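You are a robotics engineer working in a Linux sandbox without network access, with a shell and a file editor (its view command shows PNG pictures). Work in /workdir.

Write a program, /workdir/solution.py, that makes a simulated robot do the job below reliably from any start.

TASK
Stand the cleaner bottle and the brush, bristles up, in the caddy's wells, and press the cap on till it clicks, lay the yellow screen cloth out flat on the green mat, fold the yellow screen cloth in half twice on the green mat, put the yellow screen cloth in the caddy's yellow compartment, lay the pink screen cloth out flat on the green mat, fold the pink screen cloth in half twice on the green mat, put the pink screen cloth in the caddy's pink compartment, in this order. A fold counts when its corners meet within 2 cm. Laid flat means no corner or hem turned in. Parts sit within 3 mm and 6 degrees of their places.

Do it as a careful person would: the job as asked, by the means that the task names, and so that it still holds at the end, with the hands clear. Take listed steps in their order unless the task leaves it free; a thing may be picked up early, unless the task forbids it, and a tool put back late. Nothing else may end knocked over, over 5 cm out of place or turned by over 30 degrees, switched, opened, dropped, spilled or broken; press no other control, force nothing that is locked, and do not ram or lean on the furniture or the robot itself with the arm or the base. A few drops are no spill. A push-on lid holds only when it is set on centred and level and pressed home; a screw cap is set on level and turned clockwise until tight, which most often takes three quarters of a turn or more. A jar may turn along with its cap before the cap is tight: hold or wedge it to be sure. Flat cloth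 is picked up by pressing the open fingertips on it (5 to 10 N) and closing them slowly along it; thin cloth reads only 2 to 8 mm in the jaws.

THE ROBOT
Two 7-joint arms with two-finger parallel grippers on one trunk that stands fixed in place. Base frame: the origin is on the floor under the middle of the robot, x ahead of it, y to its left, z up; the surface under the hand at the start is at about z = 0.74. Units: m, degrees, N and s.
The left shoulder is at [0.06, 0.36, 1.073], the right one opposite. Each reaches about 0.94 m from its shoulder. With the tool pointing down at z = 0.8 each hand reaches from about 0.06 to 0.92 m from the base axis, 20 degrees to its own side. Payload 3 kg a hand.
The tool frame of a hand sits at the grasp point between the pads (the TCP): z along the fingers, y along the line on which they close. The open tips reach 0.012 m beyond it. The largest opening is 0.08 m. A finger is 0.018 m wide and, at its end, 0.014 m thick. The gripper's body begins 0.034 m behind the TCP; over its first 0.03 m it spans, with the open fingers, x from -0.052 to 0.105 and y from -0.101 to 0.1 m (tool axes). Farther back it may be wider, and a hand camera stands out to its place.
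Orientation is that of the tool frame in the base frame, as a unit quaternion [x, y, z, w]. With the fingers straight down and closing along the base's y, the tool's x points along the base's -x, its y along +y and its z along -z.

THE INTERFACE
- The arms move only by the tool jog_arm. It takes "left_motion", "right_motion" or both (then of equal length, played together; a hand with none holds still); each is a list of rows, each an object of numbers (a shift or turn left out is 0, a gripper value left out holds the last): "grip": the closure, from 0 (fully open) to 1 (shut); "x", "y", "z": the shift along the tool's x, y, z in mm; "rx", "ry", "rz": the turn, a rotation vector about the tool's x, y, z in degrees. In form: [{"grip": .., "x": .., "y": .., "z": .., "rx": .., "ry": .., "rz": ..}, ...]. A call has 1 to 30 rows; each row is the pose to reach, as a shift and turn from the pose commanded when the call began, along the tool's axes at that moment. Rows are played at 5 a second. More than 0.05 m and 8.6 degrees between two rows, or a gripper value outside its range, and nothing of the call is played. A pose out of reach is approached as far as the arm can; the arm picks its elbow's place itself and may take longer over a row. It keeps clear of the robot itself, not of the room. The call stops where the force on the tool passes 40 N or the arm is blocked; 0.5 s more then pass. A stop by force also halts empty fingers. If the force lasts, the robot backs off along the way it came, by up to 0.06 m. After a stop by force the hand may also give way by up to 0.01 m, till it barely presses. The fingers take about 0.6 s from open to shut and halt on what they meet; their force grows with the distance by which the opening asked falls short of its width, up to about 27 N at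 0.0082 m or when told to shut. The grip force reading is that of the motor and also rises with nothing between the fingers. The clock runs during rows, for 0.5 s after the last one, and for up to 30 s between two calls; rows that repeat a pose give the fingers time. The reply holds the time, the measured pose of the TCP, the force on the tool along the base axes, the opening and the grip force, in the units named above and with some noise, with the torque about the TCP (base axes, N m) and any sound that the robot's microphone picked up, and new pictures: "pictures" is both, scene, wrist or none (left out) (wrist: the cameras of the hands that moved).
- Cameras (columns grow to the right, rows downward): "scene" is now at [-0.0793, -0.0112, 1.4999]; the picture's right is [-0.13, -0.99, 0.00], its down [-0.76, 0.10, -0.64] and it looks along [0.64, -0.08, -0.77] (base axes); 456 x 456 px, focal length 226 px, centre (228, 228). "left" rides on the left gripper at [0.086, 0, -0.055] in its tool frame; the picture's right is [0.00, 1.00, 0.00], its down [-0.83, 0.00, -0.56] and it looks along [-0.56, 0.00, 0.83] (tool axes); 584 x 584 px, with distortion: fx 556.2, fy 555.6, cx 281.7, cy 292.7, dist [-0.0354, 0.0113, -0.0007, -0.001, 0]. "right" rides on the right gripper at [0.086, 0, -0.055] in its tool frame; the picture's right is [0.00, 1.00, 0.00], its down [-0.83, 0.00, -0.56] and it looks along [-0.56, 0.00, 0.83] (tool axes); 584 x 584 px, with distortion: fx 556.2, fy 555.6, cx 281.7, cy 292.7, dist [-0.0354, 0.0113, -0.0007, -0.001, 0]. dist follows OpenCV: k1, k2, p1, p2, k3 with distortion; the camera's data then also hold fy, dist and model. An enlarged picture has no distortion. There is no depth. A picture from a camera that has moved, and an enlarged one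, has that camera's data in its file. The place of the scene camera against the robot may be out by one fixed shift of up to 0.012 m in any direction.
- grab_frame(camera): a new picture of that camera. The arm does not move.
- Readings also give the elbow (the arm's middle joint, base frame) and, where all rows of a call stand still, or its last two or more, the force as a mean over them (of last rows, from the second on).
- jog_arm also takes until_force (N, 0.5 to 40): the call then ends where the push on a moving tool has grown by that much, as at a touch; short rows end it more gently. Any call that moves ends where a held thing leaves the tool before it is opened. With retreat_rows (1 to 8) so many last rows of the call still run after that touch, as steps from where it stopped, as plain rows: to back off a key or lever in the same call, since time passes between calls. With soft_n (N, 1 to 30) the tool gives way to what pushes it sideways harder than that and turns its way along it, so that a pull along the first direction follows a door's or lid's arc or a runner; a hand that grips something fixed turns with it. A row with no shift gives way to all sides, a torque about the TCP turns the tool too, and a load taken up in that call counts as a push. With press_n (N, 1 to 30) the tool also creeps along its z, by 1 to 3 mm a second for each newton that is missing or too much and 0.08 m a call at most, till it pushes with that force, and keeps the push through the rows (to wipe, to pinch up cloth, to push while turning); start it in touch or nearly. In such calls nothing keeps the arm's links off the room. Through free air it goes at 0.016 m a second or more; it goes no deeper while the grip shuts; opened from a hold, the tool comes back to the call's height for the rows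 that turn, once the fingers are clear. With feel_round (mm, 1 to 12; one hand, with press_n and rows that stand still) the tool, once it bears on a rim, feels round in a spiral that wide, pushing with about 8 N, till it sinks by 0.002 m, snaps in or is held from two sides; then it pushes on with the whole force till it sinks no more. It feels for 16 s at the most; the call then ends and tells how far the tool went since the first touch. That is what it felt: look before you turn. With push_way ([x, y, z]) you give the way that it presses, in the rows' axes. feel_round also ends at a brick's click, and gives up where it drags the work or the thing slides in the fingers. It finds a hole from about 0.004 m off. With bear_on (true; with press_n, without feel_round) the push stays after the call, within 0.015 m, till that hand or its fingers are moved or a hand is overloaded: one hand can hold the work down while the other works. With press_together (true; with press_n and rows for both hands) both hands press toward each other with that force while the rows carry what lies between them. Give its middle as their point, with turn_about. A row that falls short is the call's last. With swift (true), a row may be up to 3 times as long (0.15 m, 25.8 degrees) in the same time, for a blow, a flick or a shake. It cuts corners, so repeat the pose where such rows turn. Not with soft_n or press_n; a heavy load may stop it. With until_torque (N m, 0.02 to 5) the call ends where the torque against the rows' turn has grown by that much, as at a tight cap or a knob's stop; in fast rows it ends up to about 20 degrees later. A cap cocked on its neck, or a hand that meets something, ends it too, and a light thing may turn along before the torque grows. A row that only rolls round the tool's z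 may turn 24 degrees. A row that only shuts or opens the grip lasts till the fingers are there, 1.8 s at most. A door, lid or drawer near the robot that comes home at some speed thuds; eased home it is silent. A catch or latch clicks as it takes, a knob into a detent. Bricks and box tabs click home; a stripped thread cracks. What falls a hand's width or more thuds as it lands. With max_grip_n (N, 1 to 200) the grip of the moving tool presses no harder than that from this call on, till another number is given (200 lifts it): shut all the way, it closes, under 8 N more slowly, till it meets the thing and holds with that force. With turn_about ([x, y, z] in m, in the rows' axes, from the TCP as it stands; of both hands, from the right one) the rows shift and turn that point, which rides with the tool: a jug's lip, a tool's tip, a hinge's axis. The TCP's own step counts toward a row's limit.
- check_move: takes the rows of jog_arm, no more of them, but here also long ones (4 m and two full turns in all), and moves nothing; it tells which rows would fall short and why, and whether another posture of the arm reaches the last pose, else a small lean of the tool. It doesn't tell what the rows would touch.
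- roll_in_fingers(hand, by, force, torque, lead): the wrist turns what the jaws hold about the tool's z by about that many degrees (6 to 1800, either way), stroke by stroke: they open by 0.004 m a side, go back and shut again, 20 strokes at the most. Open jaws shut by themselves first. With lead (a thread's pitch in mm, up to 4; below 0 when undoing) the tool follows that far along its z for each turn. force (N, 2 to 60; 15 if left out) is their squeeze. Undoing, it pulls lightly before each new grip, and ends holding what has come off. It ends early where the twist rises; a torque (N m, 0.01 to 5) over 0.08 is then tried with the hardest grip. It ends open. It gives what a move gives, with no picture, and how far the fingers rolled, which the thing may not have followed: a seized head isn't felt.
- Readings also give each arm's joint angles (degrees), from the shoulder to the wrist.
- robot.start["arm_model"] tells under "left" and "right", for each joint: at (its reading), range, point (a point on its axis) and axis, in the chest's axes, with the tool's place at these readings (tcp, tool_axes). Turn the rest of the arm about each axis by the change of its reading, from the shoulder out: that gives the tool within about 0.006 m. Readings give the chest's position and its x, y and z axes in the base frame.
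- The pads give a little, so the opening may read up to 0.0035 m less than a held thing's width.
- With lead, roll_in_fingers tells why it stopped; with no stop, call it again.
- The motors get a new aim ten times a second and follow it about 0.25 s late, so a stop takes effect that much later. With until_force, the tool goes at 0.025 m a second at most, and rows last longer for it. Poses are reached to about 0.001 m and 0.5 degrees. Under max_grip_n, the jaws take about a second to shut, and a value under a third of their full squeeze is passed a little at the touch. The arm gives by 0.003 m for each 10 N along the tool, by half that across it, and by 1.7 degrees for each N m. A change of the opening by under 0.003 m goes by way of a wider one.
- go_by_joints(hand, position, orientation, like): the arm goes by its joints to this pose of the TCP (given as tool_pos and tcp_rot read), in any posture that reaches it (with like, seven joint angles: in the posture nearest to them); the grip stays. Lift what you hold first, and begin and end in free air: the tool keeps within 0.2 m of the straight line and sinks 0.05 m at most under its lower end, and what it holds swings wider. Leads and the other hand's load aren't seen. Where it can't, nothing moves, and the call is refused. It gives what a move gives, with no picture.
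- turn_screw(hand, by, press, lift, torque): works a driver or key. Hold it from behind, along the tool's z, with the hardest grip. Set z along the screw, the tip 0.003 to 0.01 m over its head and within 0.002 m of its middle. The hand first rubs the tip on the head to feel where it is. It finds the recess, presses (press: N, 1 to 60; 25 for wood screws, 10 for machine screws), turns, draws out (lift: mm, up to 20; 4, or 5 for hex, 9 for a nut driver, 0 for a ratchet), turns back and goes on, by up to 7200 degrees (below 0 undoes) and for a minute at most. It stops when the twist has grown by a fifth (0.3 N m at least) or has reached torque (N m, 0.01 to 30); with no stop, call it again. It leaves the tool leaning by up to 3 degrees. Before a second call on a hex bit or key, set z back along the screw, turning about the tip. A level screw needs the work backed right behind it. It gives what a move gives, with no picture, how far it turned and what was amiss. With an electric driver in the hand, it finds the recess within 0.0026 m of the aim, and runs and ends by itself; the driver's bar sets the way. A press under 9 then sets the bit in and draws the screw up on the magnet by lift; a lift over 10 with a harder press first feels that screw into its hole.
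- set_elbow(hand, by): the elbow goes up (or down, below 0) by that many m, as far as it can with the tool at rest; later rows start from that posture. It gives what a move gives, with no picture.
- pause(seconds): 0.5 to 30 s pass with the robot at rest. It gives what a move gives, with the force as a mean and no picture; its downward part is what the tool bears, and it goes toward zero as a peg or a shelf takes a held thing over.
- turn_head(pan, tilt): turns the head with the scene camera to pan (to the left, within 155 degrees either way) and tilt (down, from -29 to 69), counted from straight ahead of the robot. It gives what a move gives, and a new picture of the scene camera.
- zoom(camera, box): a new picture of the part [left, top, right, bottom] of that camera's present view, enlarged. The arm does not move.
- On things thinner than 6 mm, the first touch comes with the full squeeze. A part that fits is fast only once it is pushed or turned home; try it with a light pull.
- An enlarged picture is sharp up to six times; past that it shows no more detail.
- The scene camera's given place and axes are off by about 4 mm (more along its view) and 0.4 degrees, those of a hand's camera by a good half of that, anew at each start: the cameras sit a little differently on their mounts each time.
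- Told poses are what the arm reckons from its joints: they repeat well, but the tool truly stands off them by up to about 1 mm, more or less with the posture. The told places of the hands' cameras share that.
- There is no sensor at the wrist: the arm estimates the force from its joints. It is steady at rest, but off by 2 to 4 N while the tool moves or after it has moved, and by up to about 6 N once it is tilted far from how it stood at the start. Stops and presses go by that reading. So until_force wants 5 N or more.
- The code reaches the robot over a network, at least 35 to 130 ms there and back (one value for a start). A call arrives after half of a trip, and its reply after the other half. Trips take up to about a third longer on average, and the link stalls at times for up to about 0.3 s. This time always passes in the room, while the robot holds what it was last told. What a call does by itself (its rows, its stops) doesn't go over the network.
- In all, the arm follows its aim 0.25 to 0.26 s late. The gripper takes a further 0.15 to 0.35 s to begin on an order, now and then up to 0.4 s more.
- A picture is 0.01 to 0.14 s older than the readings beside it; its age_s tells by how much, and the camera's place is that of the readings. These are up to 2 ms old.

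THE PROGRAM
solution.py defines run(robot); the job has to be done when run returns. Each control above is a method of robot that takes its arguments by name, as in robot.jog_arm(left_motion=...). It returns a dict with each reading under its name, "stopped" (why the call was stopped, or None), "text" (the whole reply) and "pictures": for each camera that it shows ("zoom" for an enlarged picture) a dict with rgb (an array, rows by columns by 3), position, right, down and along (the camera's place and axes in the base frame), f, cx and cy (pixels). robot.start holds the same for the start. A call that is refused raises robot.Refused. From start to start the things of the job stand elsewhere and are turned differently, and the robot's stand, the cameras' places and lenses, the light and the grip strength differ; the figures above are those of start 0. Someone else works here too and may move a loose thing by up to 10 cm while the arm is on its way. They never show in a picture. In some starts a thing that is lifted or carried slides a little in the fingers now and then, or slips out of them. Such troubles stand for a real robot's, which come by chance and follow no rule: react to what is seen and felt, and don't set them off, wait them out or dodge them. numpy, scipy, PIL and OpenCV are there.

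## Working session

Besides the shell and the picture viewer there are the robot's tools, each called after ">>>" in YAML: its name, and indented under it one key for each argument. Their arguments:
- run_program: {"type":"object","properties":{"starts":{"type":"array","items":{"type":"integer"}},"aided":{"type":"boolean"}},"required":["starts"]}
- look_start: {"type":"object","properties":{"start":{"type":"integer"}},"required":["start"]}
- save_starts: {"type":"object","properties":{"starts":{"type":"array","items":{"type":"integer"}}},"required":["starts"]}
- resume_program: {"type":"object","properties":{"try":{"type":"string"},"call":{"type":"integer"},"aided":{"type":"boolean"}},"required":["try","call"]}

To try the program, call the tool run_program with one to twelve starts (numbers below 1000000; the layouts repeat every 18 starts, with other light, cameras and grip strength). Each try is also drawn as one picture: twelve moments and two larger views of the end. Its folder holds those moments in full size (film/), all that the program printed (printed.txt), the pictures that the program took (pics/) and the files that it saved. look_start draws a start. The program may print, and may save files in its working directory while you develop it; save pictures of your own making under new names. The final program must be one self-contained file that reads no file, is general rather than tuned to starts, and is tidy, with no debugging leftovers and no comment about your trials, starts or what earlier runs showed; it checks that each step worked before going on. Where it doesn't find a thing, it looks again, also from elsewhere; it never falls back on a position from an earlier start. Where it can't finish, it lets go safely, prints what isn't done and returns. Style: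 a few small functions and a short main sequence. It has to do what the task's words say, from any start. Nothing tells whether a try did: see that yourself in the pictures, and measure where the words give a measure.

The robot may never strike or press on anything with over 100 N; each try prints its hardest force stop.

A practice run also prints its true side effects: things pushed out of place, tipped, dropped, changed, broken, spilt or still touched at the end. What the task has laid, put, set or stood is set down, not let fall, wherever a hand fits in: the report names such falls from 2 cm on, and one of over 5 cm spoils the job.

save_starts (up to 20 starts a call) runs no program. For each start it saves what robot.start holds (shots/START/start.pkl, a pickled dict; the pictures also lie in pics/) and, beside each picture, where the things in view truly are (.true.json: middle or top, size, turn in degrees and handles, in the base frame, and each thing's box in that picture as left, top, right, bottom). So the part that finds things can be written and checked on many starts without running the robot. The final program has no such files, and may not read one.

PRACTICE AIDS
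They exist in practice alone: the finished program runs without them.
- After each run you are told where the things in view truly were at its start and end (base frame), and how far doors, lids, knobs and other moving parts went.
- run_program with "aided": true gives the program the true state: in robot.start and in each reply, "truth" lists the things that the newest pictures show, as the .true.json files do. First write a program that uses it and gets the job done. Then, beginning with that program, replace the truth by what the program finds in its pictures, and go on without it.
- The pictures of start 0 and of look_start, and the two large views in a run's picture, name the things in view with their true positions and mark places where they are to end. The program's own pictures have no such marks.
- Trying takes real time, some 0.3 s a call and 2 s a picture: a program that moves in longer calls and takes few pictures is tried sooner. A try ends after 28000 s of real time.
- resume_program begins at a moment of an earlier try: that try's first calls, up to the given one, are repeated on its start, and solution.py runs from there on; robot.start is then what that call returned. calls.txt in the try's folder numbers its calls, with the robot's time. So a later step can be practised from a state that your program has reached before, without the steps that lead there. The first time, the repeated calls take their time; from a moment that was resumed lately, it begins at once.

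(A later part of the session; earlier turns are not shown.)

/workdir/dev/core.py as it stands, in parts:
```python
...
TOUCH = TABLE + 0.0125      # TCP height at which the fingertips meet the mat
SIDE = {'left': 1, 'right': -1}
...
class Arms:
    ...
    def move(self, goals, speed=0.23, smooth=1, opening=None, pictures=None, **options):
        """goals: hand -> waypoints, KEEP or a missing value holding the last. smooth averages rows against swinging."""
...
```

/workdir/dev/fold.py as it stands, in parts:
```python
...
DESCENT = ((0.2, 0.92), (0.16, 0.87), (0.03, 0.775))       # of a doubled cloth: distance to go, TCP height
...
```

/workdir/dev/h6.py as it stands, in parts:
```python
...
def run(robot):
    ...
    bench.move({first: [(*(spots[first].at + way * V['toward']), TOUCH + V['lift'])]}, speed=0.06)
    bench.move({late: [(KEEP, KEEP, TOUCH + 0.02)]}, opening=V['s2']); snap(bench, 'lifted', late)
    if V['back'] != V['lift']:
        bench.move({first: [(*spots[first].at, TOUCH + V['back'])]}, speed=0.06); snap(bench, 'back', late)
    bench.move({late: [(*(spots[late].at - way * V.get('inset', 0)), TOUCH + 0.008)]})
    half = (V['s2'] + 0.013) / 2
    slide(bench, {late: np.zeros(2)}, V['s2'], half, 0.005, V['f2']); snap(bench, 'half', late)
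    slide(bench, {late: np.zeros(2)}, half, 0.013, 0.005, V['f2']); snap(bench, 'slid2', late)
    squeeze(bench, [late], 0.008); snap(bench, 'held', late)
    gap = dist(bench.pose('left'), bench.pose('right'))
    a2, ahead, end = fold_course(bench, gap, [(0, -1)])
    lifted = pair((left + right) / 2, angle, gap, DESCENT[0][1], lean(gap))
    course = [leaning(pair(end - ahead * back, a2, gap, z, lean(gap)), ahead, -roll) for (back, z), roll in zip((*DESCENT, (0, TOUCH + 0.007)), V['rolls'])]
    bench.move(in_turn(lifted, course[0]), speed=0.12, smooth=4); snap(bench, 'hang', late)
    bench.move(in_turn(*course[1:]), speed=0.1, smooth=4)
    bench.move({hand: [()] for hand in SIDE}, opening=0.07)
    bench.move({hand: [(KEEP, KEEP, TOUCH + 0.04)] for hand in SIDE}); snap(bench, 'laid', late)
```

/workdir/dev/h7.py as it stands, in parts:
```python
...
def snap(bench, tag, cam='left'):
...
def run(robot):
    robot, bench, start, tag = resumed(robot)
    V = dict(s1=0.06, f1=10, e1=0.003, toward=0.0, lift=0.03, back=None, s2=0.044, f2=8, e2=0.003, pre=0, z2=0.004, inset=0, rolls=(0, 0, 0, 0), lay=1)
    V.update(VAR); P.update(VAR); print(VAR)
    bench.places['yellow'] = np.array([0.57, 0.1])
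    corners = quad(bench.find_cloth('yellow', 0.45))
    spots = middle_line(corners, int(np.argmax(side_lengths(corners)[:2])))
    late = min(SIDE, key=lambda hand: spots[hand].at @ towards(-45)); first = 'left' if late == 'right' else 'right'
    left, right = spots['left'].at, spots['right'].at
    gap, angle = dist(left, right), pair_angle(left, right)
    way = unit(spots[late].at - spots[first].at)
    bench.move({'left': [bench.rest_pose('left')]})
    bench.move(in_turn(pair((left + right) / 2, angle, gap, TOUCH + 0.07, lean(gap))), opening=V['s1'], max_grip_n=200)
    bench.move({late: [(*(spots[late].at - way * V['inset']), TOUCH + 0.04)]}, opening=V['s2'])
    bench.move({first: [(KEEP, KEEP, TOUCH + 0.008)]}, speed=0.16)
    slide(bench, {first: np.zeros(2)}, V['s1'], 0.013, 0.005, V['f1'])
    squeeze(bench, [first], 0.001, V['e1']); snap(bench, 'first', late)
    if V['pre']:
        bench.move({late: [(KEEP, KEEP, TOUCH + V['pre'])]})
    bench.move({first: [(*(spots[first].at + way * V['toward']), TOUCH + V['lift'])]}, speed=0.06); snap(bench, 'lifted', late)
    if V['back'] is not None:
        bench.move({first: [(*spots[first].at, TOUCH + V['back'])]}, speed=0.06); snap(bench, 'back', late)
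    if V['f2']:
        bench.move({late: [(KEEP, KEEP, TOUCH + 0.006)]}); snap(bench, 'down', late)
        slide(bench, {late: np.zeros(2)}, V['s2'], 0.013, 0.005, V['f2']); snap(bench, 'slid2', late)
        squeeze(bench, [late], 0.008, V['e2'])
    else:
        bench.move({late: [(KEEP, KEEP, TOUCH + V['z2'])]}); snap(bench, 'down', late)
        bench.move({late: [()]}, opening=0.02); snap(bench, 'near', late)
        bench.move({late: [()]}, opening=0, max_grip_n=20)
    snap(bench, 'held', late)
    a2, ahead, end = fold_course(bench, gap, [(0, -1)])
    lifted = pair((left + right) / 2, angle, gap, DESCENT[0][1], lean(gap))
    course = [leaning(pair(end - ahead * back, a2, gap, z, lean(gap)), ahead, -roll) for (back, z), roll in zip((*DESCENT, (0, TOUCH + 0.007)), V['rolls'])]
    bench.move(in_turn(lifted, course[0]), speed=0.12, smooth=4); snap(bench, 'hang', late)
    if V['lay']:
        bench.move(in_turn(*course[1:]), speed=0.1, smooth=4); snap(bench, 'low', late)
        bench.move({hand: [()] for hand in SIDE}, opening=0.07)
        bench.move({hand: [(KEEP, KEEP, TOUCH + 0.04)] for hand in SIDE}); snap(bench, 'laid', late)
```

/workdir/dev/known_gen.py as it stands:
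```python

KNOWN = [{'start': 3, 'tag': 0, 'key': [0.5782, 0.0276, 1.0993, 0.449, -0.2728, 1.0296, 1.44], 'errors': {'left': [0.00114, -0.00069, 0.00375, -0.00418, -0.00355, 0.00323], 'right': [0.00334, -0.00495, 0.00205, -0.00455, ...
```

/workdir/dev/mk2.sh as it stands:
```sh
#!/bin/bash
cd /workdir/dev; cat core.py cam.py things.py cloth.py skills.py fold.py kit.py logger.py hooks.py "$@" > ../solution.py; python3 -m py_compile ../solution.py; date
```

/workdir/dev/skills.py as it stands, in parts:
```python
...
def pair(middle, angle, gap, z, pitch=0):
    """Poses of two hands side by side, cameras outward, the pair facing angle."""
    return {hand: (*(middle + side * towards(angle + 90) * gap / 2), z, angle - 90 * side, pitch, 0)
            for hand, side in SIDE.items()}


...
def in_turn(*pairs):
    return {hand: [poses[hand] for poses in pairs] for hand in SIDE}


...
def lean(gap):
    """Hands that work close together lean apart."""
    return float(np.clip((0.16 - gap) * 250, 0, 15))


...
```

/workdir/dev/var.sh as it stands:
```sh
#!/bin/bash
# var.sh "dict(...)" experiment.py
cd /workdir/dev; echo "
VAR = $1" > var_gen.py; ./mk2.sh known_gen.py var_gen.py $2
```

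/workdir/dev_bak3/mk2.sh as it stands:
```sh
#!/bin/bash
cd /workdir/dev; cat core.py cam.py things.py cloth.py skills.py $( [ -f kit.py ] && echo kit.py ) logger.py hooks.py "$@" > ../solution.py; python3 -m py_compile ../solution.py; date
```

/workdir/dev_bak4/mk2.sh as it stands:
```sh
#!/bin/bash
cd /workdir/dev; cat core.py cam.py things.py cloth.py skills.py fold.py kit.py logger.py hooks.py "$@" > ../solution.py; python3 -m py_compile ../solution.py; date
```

View /workdir/view/a.png

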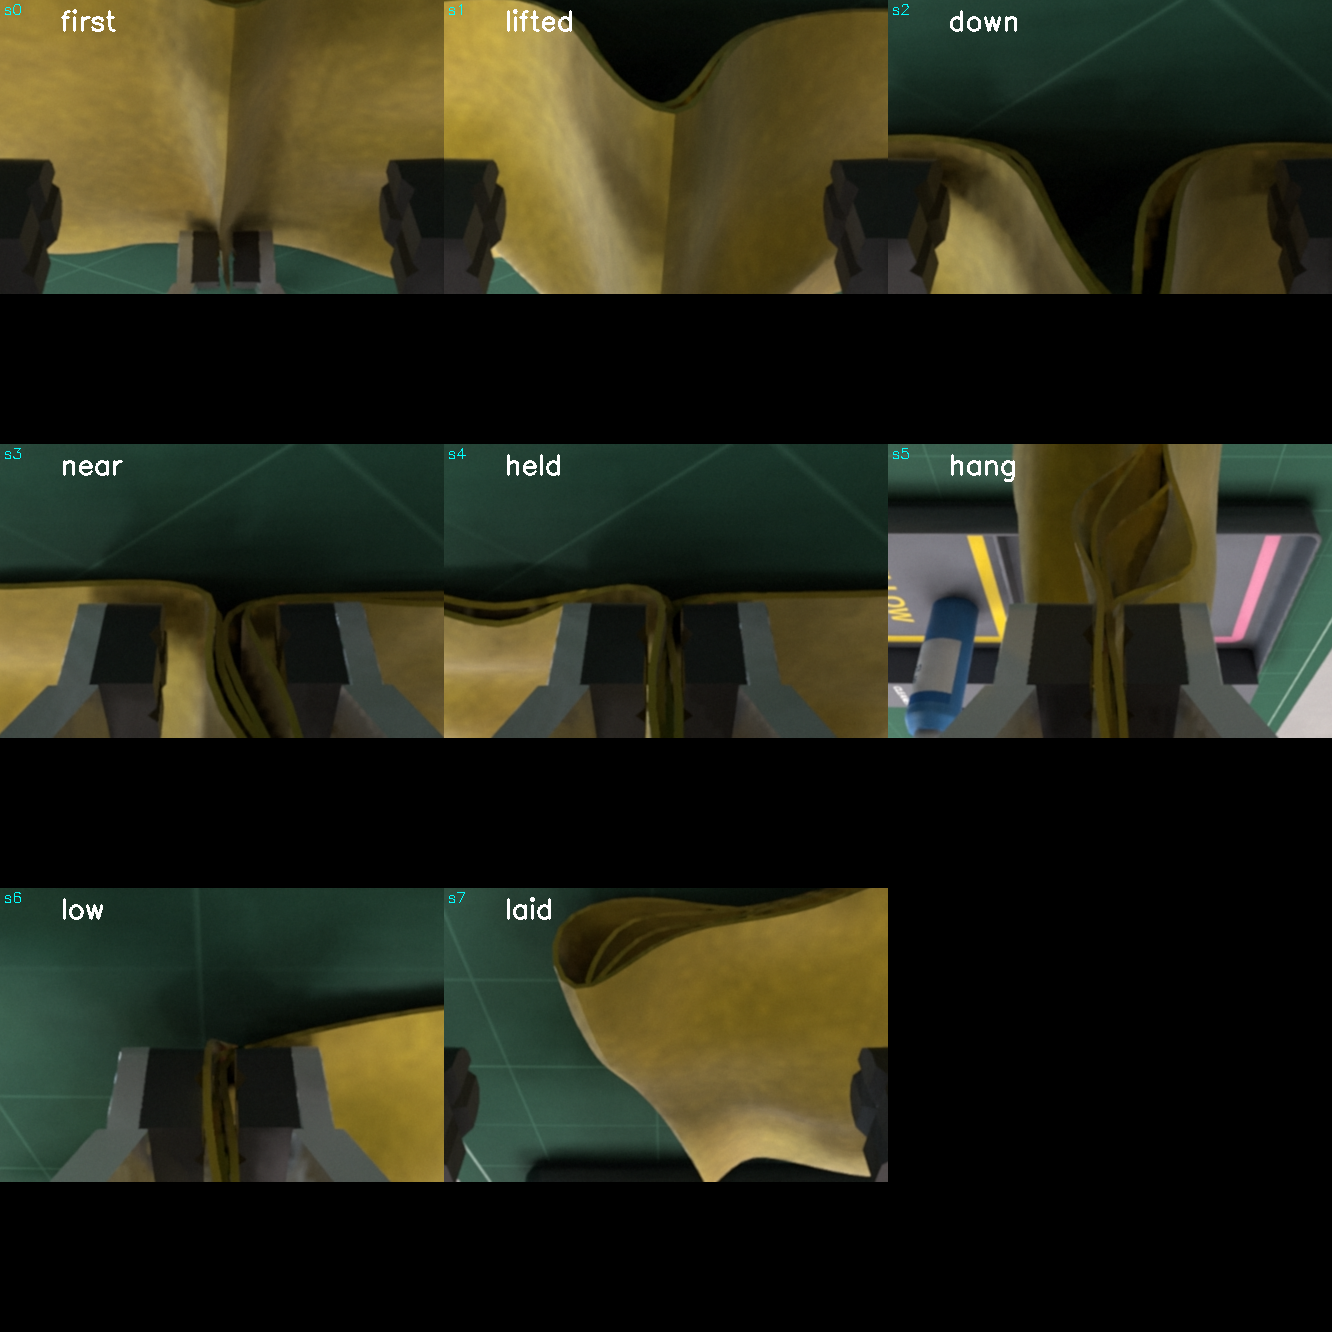

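```bash
cd /workdir; cat > dev/snaps.py <<'EOF'
import sys, glob, cv2, numpy as np
rows = []
for run in sys.argv[1:]:
    fs = sorted(glob.glob(f'/workdir/runs/{run}*/s*.png'), key=lambda f: int(f.split('/s')[-1][:-4]))
    ims = [cv2.resize(cv2.imread(f), (266, 176), interpolation=cv2.INTER_AREA) for f in fs]
    ims += [np.zeros_like(ims[0])] * (-len(ims) % 5)
    rows += [np.hstack(ims[i:i + 5]) for i in range(0, len(ims), 5)]
cv2.imwrite('/workdir/view/a.png', np.vstack(rows))
EOF
dev/var.sh "dict(lift=0.04,back=0.006,s2=0.06,f2=0,z2=0.006)" h7.py
```

```text
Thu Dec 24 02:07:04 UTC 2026
```

>>> resume_program:
  try: "runs/032_start3"
  call: 57
  aided: true

```text
start 3: the program ran to its end; ended at 176 s after 25 calls; force stops 0; side effects: none; picture: runs/042_start3/film.png
truly, at the start (base frame, m): cleaning caddy middle [0.591, -0.241, 0.758], turned -90.0 degrees; screen cleaner bottle middle [0.541, -0.241, 0.803], turned -90.0 degrees; dusting brush middle [0.641, -0.181, 0.791], turned -90.0 degrees; bottle cap middle [0.446, -0.176, 0.76], turned 90.0 degrees; yellow screen cloth middle [0.489, 0.358, 0.758], its own corners [[0.429, 0.288, 0.741], [0.477, 0.364, 0.741], [0.534, 0.458, 0.741], [0.571, 0.385, 0.753]], 21% lying open; green mat top [0.607, -0.075, 0.74], turned -90.0 degrees; caddy's yellow compartment top [0.494, -0.214, 0.744], turned -90.0 degrees; pink screen cloth middle [0.725, 0.354, 0.761], its own corners [[0.634, 0.305, 0.741], [0.67, 0.413, 0.742], [0.682, 0.453, 0.769], [0.799, 0.278, 0.767]], 27% lying open; caddy's pink compartment top [0.688, -0.214, 0.744], turned -90.0 degrees; orange t-shirt middle [0.57, -0.547, 0.793], its own corners (two of the hem, then the upper outer ends) [[0.691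, -0.526, 0.795], [0.687, -0.591, 0.79], [0.6, -0.618, 0.791], [0.605, -0.475, 0.793]], the middle of its top edge [0.696, -0.547, 0.789], 28% lying open; folded orange t-shirt middle [0.58, -0.553, 0.771], turned -89.0 degrees; folded orange t-shirt middle [0.588, -0.548, 0.75], turned -91.0 degrees
truly, at the end (base frame, m): cleaning caddy middle [0.591, -0.241, 0.758], turned -90.0 degrees; bottle cap middle [0.446, -0.176, 0.76], turned 90.0 degrees; yellow screen cloth middle [0.519, -0.001, 0.744], its own corners [[0.589, 0.067, 0.741], [0.576, 0.072, 0.741], [0.595, 0.066, 0.742], [0.594, 0.061, 0.741]], 26% lying open; caddy's yellow compartment top [0.494, -0.214, 0.744], turned -90.0 degrees; pink screen cloth middle [0.752, 0.434, 0.756], its own corners [[0.713, 0.381, 0.741], [0.729, 0.419, 0.741], [0.765, 0.501, 0.743], [0.765, 0.44, 0.798]], 17% lying open
{'lift': 0.04, 'back': 0.006, 's2': 0.06, 'f2': 0, 'z2': 0.006}
first 289 [[55,143,1],[58,144,2],[50,-145,2],[45,-145,1]] 0.0601 0.0046
lifted 268 [[54,134,1],[55,134,2],[50,-133,2],[45,-134,1]] 0.0601 0.0046
back 281 [[56,140,1],[59,141,2],[51,-140,2],[47,-140,1]] 0.0601 0.0046
down 281 [[54,140,1],[56,141,2],[54,-141,2],[49,-140,1]] 0.0601 0.0046
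near 279 [[56,139,1],[57,139,2],[55,-139,2],[50,-140,1]] 0.02 0.0046
held 263 [[65,131,1],[66,131,2],[65,-131,2],[60,-132,1]] 0.0055 0.0046
hang 17 [[65,12,32],[67,11,36],[64,-5,34],[61,-2,30]] 0.0055 0.0044
low 21 [[66,-130,1],[71,-117,1],[65,-136,2],[61,-135,1]] 0.0062 0.0047
laid 21 [[66,-129,1],[71,-116,1],[65,-135,2],[60,-134,1]] 0.0698 0.0697
```

```bash
cd /workdir; python3 dev/snaps.py 042
```

```text
(no output)
```

View /workdir/view/a.png

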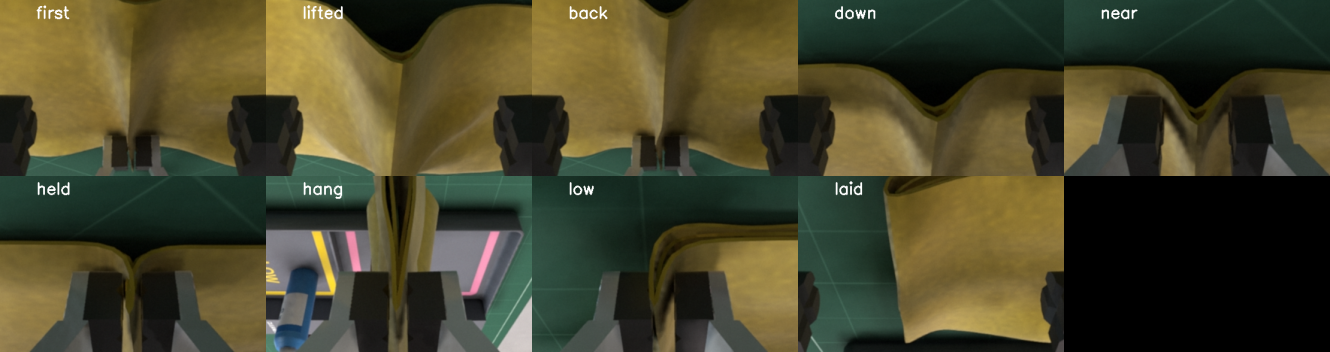

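```bash
cd /workdir; python3 - <<'EOF'
s = open('dev/h7.py').read()
s = s.replace("rolls=(0, 0, 0, 0), lay=1)", "way=((0.2, 0.92, 0), (0.16, 0.87, 0), (0.03, 0.775, 0), (0, TOUCH + 0.007, 0)), lay=1, v=0.1)")
s = s.replace("for (back, z), roll in zip((*DESCENT, (0, TOUCH + 0.007)), V['rolls'])]", "for back, z, roll in V['way']]")
s = s.replace("bench.move(in_turn(*course[1:]), speed=0.1, smooth=4); snap(bench, 'low', late)", "bench.move(in_turn(*course[1:-2]), speed=V['v'], smooth=4); snap(bench, 'brush', late)\n        bench.move(in_turn(*course[-2:]), speed=V['v'], smooth=4); snap(bench, 'low', late)")
s = s.replace("; snap(bench, 'first', late)", "").replace("; snap(bench, 'lifted', late)", "").replace("; snap(bench, 'back', late)", "").replace("; snap(bench, 'near', late)", "")
open('dev/h7.py', 'w').write(s)
EOF
dev/var.sh "dict(lift=0.04,back=0.006,s2=0.06,f2=0,z2=0.006,way=((0.25,0.9,0),(0.23,0.885,0),(0.14,0.855,0),(0.03,0.78,0),(0,0.7595,0)))" h7.py
```

```text
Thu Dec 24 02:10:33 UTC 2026
```

>>> resume_program:
  try: "runs/032_start3"
  call: 57
  aided: true

```text
start 3: the program ran to its end; ended at 178 s after 23 calls; force stops 0; side effects: none; picture: runs/043_start3/film.png
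truly, at the start (base frame, m): cleaning caddy middle [0.591, -0.241, 0.758], turned -90.0 degrees; screen cleaner bottle middle [0.541, -0.241, 0.803], turned -90.0 degrees; dusting brush middle [0.641, -0.181, 0.791], turned -90.0 degrees; bottle cap middle [0.446, -0.176, 0.76], turned 90.0 degrees; yellow screen cloth middle [0.489, 0.358, 0.758], its own corners [[0.429, 0.288, 0.741], [0.477, 0.364, 0.741], [0.534, 0.458, 0.741], [0.571, 0.385, 0.753]], 21% lying open; green mat top [0.607, -0.075, 0.74], turned -90.0 degrees; caddy's yellow compartment top [0.494, -0.214, 0.744], turned -90.0 degrees; pink screen cloth middle [0.725, 0.354, 0.761], its own corners [[0.634, 0.305, 0.741], [0.67, 0.413, 0.742], [0.682, 0.453, 0.769], [0.799, 0.278, 0.767]], 27% lying open; caddy's pink compartment top [0.688, -0.214, 0.744], turned -90.0 degrees; orange t-shirt middle [0.57, -0.547, 0.793], its own corners (two of the hem, then the upper outer ends) [[0.691, -0.526, 0.795], [0.687, -0.591, 0.79], [0.6, -0.618, 0.791], [0.605, -0.475, 0.793]], the middle of its top edge [0.696, -0.547, 0.789], 28% lying open; folded orange t-shirt middle [0.58, -0.553, 0.771], turned -89.0 degrees; folded orange t-shirt middle [0.588, -0.548, 0.75], turned -91.0 degrees
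truly, at the end (base frame, m): cleaning caddy middle [0.591, -0.241, 0.758], turned -90.0 degrees; bottle cap middle [0.446, -0.176, 0.76], turned 90.0 degrees; yellow screen cloth middle [0.519, 0.001, 0.744], its own corners [[0.588, 0.069, 0.741], [0.576, 0.074, 0.741], [0.594, 0.068, 0.742], [0.594, 0.064, 0.741]], 27% lying open; caddy's yellow compartment top [0.494, -0.214, 0.744], turned -90.0 degrees; pink screen cloth middle [0.752, 0.434, 0.756], its own corners [[0.713, 0.381, 0.741], [0.729, 0.419, 0.741], [0.765, 0.501, 0.743], [0.765, 0.44, 0.798]], 17% lying open
{'lift': 0.04, 'back': 0.006, 's2': 0.06, 'f2': 0, 'z2': 0.006, 'way': ((0.25, 0.9, 0), (0.23, 0.885, 0), (0.14, 0.855, 0), (0.03, 0.78, 0), (0, 0.7595, 0))}
down 280 [[56,140,1],[58,139,2],[55,-140,2],[50,-140,1]] 0.0601 0.0047
held 262 [[67,130,1],[70,129,2],[67,-131,2],[62,-131,1]] 0.0051 0.0047
hang 16 [[64,8,11],[67,6,17],[63,-6,14],[60,-6,10]] 0.0051 0.0047
brush 20 [[68,-60,1],[73,-47,1],[73,-66,2],[67,-66,1]] 0.0051 0.0047
low 20 [[67,-130,1],[73,-118,1],[67,-136,3],[63,-135,2]] 0.006 0.0049
laid 21 [[68,-128,1],[73,-116,1],[67,-134,2],[63,-134,1]] 0.0702 0.0697
```

```bash
cd /workdir; dev/var.sh "dict(lift=0.04,back=0.006,s2=0.06,f2=0,z2=0.006,way=((0.22,0.9,45),(0.2,0.875,45),(0.11,0.825,45),(0.03,0.78,20),(0,0.7595,5)))" h7.py
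```

```text
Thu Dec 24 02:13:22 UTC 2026
```

>>> resume_program:
  try: "runs/032_start3"
  call: 57
  aided: true

```text
start 3: the program ran to its end; ended at 177 s after 23 calls; force stops 0; side effects: none; picture: runs/044_start3/film.png
truly, at the start (base frame, m): cleaning caddy middle [0.591, -0.241, 0.758], turned -90.0 degrees; screen cleaner bottle middle [0.541, -0.241, 0.803], turned -90.0 degrees; dusting brush middle [0.641, -0.181, 0.791], turned -90.0 degrees; bottle cap middle [0.446, -0.176, 0.76], turned 90.0 degrees; yellow screen cloth middle [0.489, 0.358, 0.758], its own corners [[0.429, 0.288, 0.741], [0.477, 0.364, 0.741], [0.534, 0.458, 0.741], [0.571, 0.385, 0.753]], 21% lying open; green mat top [0.607, -0.075, 0.74], turned -90.0 degrees; caddy's yellow compartment top [0.494, -0.214, 0.744], turned -90.0 degrees; pink screen cloth middle [0.725, 0.354, 0.761], its own corners [[0.634, 0.305, 0.741], [0.67, 0.413, 0.742], [0.682, 0.453, 0.769], [0.799, 0.278, 0.767]], 27% lying open; caddy's pink compartment top [0.688, -0.214, 0.744], turned -90.0 degrees; orange t-shirt middle [0.57, -0.547, 0.793], its own corners (two of the hem, then the upper outer ends) [[0.691, -0.526, 0.795], [0.687, -0.591, 0.79], [0.6, -0.618, 0.791], [0.605, -0.475, 0.793]], the middle of its top edge [0.696, -0.547, 0.789], 28% lying open; folded orange t-shirt middle [0.58, -0.553, 0.771], turned -89.0 degrees; folded orange t-shirt middle [0.588, -0.548, 0.75], turned -91.0 degrees
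truly, at the end (base frame, m): cleaning caddy middle [0.591, -0.241, 0.758], turned -90.0 degrees; yellow screen cloth middle [0.52, 0.001, 0.744], its own corners [[0.589, 0.07, 0.741], [0.578, 0.073, 0.741], [0.594, 0.07, 0.742], [0.596, 0.063, 0.741]], 27% lying open; pink screen cloth middle [0.752, 0.434, 0.756], its own corners [[0.713, 0.381, 0.741], [0.729, 0.419, 0.741], [0.765, 0.501, 0.743], [0.765, 0.44, 0.798]], 17% lying open
{'lift': 0.04, 'back': 0.006, 's2': 0.06, 'f2': 0, 'z2': 0.006, 'way': ((0.22, 0.9, 45), (0.2, 0.875, 45), (0.11, 0.825, 45), (0.03, 0.78, 20), (0, 0.7595, 5))}
down 279 [[57,138,1],[59,139,2],[54,-140,2],[50,-140,1]] 0.0601 0.0046
held 261 [[67,130,1],[69,129,2],[66,-131,2],[61,-131,1]] 0.0049 0.0046
hang 27 [[64,-4,16],[66,-4,19],[65,-29,27],[60,-24,15]] 0.0049 0.0046
brush 22 [[68,-103,1],[72,-91,1],[70,-110,1],[62,-111,1]] 0.0049 0.0044
low 20 [[68,-131,1],[71,-121,1],[67,-135,2],[60,-138,2]] 0.0057 0.0046
laid 21 [[71,-128,1],[74,-117,1],[71,-133,2],[64,-135,1]] 0.0697 0.0703
```

```bash
cd /workdir; python3 dev/snaps.py 043 044
```

```text
(no output)
```

View /workdir/view/a.png

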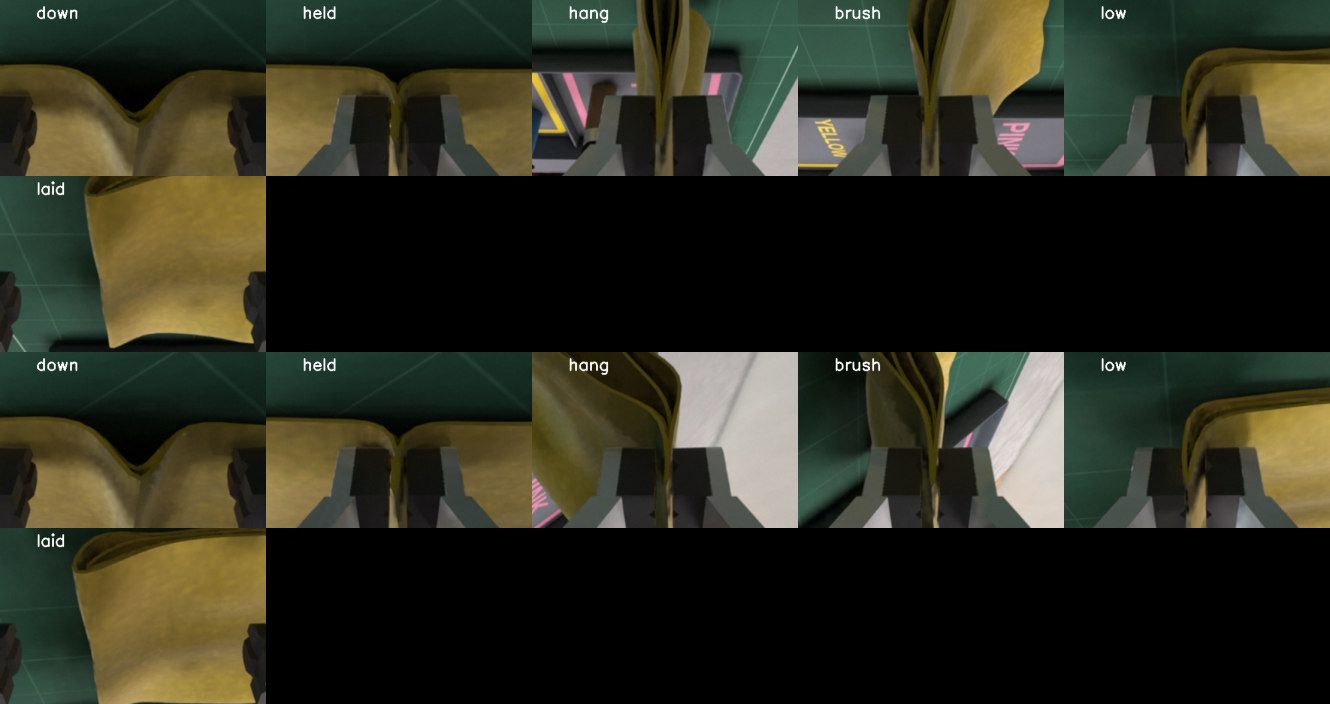

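```bash
cd /workdir; python3 - <<'EOF'
import cv2, numpy as np, glob
print(sorted(glob.glob('runs/043_start3/pics/*'))[-6:])
a = [cv2.imread(f) for f in sorted(glob.glob('runs/043_start3/pics/*left.png'))[-4:]]
cv2.imwrite('view/a.png', np.vstack([np.hstack(a[:2]), np.hstack(a[2:])]))
EOF
```

```text
['runs/043_start3/pics/102_left.json', 'runs/043_start3/pics/102_left.png', 'runs/043_start3/pics/104_left.json', 'runs/043_start3/pics/104_left.png', 'runs/043_start3/pics/108_left.json', 'runs/043_start3/pics/108_left.png']
```

View /workdir/view/a.png

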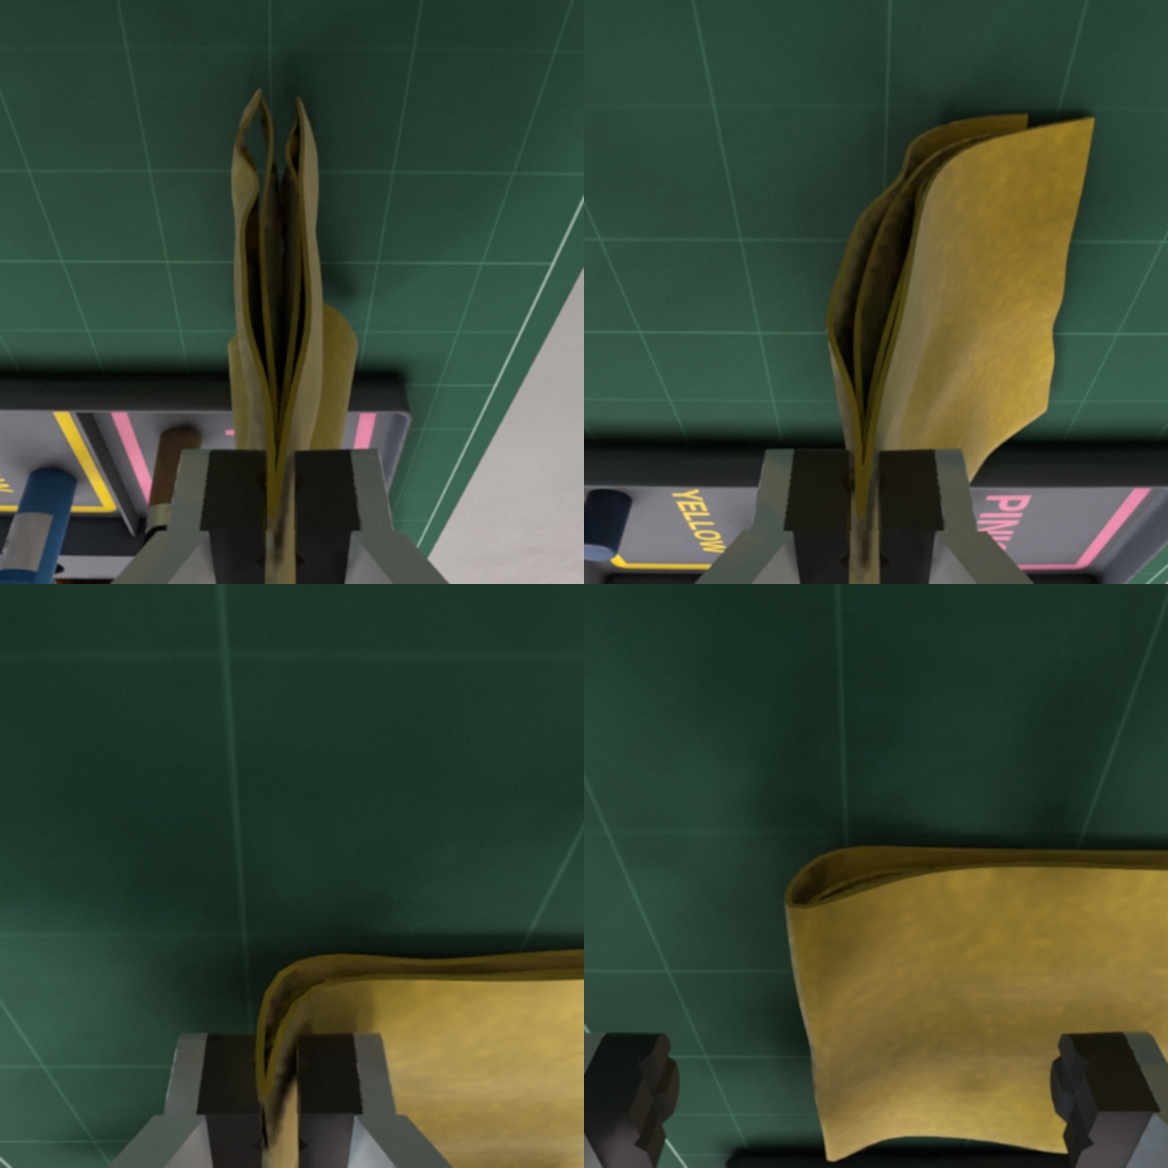

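```bash
cd /workdir; cat >> dev/h7.py <<'EOF'
        if V.get('iron'):
            bench.move({hand: [()] for hand in SIDE}, opening=0.001)
            ways = [pair(end + ahead * x, a2, gap + V.get('wider', 0), TOUCH + z, lean(gap)) for x, z in V['iron']]
            bench.move(in_turn(ways[0]), speed=0.1); snap(bench, 'over', late)
            bench.move(in_turn(*ways[1:]), speed=0.03); snap(bench, 'ironed', late)
            bench.move(in_turn(pair(end + ahead * V['iron'][-1][0], a2, gap, TOUCH + 0.04, lean(gap))), speed=0.05)
            bench.move(in_turn(pair(end, a2, gap, TOUCH + 0.04, lean(gap))), opening=0.07); snap(bench, 'after', late)
EOF
sed -i "s/; snap(bench, 'brush', late)//; s/; snap(bench, 'down', late)//; s/; snap(bench, 'held', late)//" dev/h7.py
dev/var.sh "dict(lift=0.04,back=0.006,s2=0.06,f2=0,z2=0.006,iron=((0.008,0.025),(0.024,0.006),(0.026,0.002)))" h7.py
```

```text
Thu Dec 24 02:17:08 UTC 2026
```

>>> resume_program:
  try: "runs/032_start3"
  call: 57
  aided: true

```text
start 3: the program ran to its end; ended at 187 s after 29 calls; force stops 0; side effects: none; picture: runs/045_start3/film.png
truly, at the start (base frame, m): cleaning caddy middle [0.591, -0.241, 0.758], turned -90.0 degrees; screen cleaner bottle middle [0.541, -0.241, 0.803], turned -90.0 degrees; dusting brush middle [0.641, -0.181, 0.791], turned -90.0 degrees; bottle cap middle [0.446, -0.176, 0.76], turned 90.0 degrees; yellow screen cloth middle [0.489, 0.358, 0.758], its own corners [[0.429, 0.288, 0.741], [0.477, 0.364, 0.741], [0.534, 0.458, 0.741], [0.571, 0.385, 0.753]], 21% lying open; green mat top [0.607, -0.075, 0.74], turned -90.0 degrees; caddy's yellow compartment top [0.494, -0.214, 0.744], turned -90.0 degrees; pink screen cloth middle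 [0.725, 0.354, 0.761], its own corners [[0.634, 0.305, 0.741], [0.67, 0.413, 0.742], [0.682, 0.453, 0.769], [0.799, 0.278, 0.767]], 27% lying open; caddy's pink compartment top [0.688, -0.214, 0.744], turned -90.0 degrees; orange t-shirt middle [0.57, -0.547, 0.793], its own corners (two of the hem, then the upper outer ends) [[0.691, -0.526, 0.795], [0.687, -0.591, 0.79], [0.6, -0.618, 0.791], [0.605, -0.475, 0.793]], the middle of its top edge [0.696, -0.547, 0.789], 28% lying open; folded orange t-shirt middle [0.58, -0.553, 0.771], turned -89.0 degrees; folded orange t-shirt middle [0.588, -0.548, 0.75], turned -91.0 degrees
truly, at the end (base frame, m): cleaning caddy middle [0.591, -0.241, 0.758], turned -90.0 degrees; bottle cap middle [0.446, -0.176, 0.76], turned 90.0 degrees; yellow screen cloth middle [0.513, 0.001, 0.744], its own corners [[0.585, 0.071, 0.742], [0.575, 0.074, 0.741], [0.581, 0.071, 0.744], [0.587, 0.065, 0.744]], 28% lying open; caddy's yellow compartment top [0.494, -0.214, 0.744], turned -90.0 degrees; pink screen cloth middle [0.752, 0.434, 0.756], its own corners [[0.713, 0.381, 0.741], [0.729, 0.419, 0.741], [0.765, 0.501, 0.743], [0.765, 0.44, 0.798]], 17% lying open
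{'lift': 0.04, 'back': 0.006, 's2': 0.06, 'f2': 0, 'z2': 0.006, 'iron': ((0.008, 0.025), (0.024, 0.006), (0.026, 0.002))}
held 263 [[67,130,1],[69,129,2],[65,-132,2],[60,-133,1]] 0.0053 0.0046
hang 19 [[64,10,31],[66,10,36],[61,-8,33],[59,-6,29]] 0.0052 0.0046
low 18 [[67,-130,1],[71,-119,1],[65,-136,3],[62,-135,2]] 0.0062 0.0047
laid 18 [[67,-129,1],[71,-118,1],[65,-135,3],[62,-134,1]] 0.0703 0.0702
over 18 [[67,-137,1],[71,-126,1],[65,-143,3],[62,-142,1]] 0.0005 0.0
ironed 14 [[70,-152,2],[73,-142,1],[69,-148,4],[64,-153,3]] 0.0 0.0
after 15 [[70,-125,2],[73,-115,1],[70,-121,4],[64,-127,4]] 0.0701 0.0696
```

```bash
cd /workdir; python3 dev/snaps.py 045
```

```text
(no output)
```

View /workdir/view/a.png

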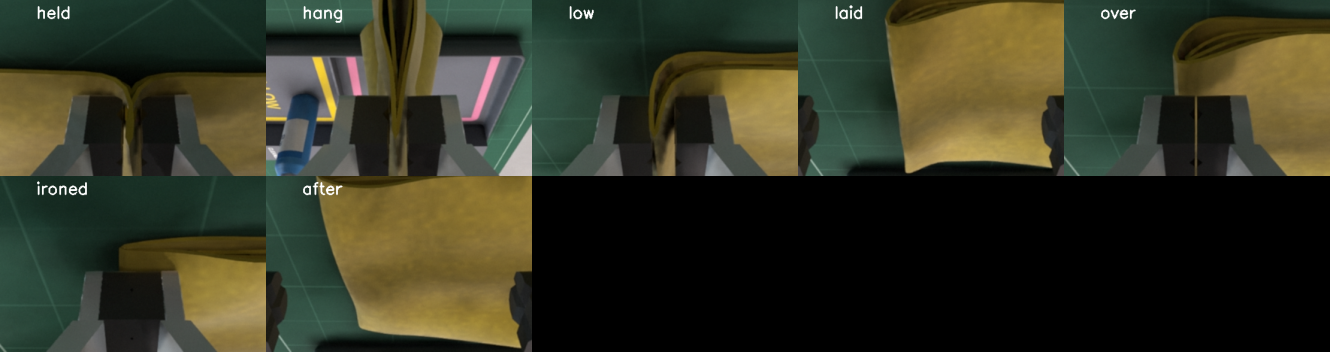

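```bash
cd /workdir; cat dev/seq.py dev/tl.py; python3 dev/seq.py 039 190 0 7 36 37 40 42 44 46
```

```text
import sys, glob, cv2, numpy as np, re
run, size, first, count = sys.argv[1], int(sys.argv[2]), int(sys.argv[3]), int(sys.argv[4])
rows = []
for s in sys.argv[5:]:
    row = []
    for i in range(first, first + count):
        im = cv2.imread(f'/workdir/runs/{run}_start{s}/o{i}.jpg') if glob.glob(f'/workdir/runs/{run}_start{s}/o{i}.jpg') else None
        im = np.zeros((size, size, 3), np.uint8) if im is None else cv2.resize(im, (size, size), interpolation=cv2.INTER_AREA)
        cv2.putText(im, f'{s}.{i}', (2, 13), 0, 0.45, (255, 255, 0), 1); row.append(im)
    rows.append(np.hstack(row))
cv2.imwrite('/workdir/view/a.png', np.vstack(rows))
"""tl.py RUN starts... : compact timeline of looks and acts"""
import sys, json, re
run = sys.argv[1]
for s in sys.argv[2:]:
    out = []
    for l in open(f'/workdir/runs/{run}_start{s}/log.jsonl'):
        if not l.startswith('{"note'): continue
        t = json.loads(l)['note']
        if t.startswith('seen'):
            m = re.match(r'seen (\d+) (\w+) +(\S*) ?a(\S+) m(\d+)', t); out.append(f"{m[1]}{m[2][0]}:{m[4][1:] if m[4][0]=='0' else m[4]}/{m[5]}")
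        elif t.startswith('act'): out[-1:] = [out[-1] + '>' + ' '.join(t.split()[2:])] if out else []
        elif t.startswith(('MISS', 'LOST')): out.append(t[:4] + '(' + ','.join(str(round(float(x) * 1000, 1)) for x in t.split()[1:]) + ')')
    print(s, ' '.join(out))
```

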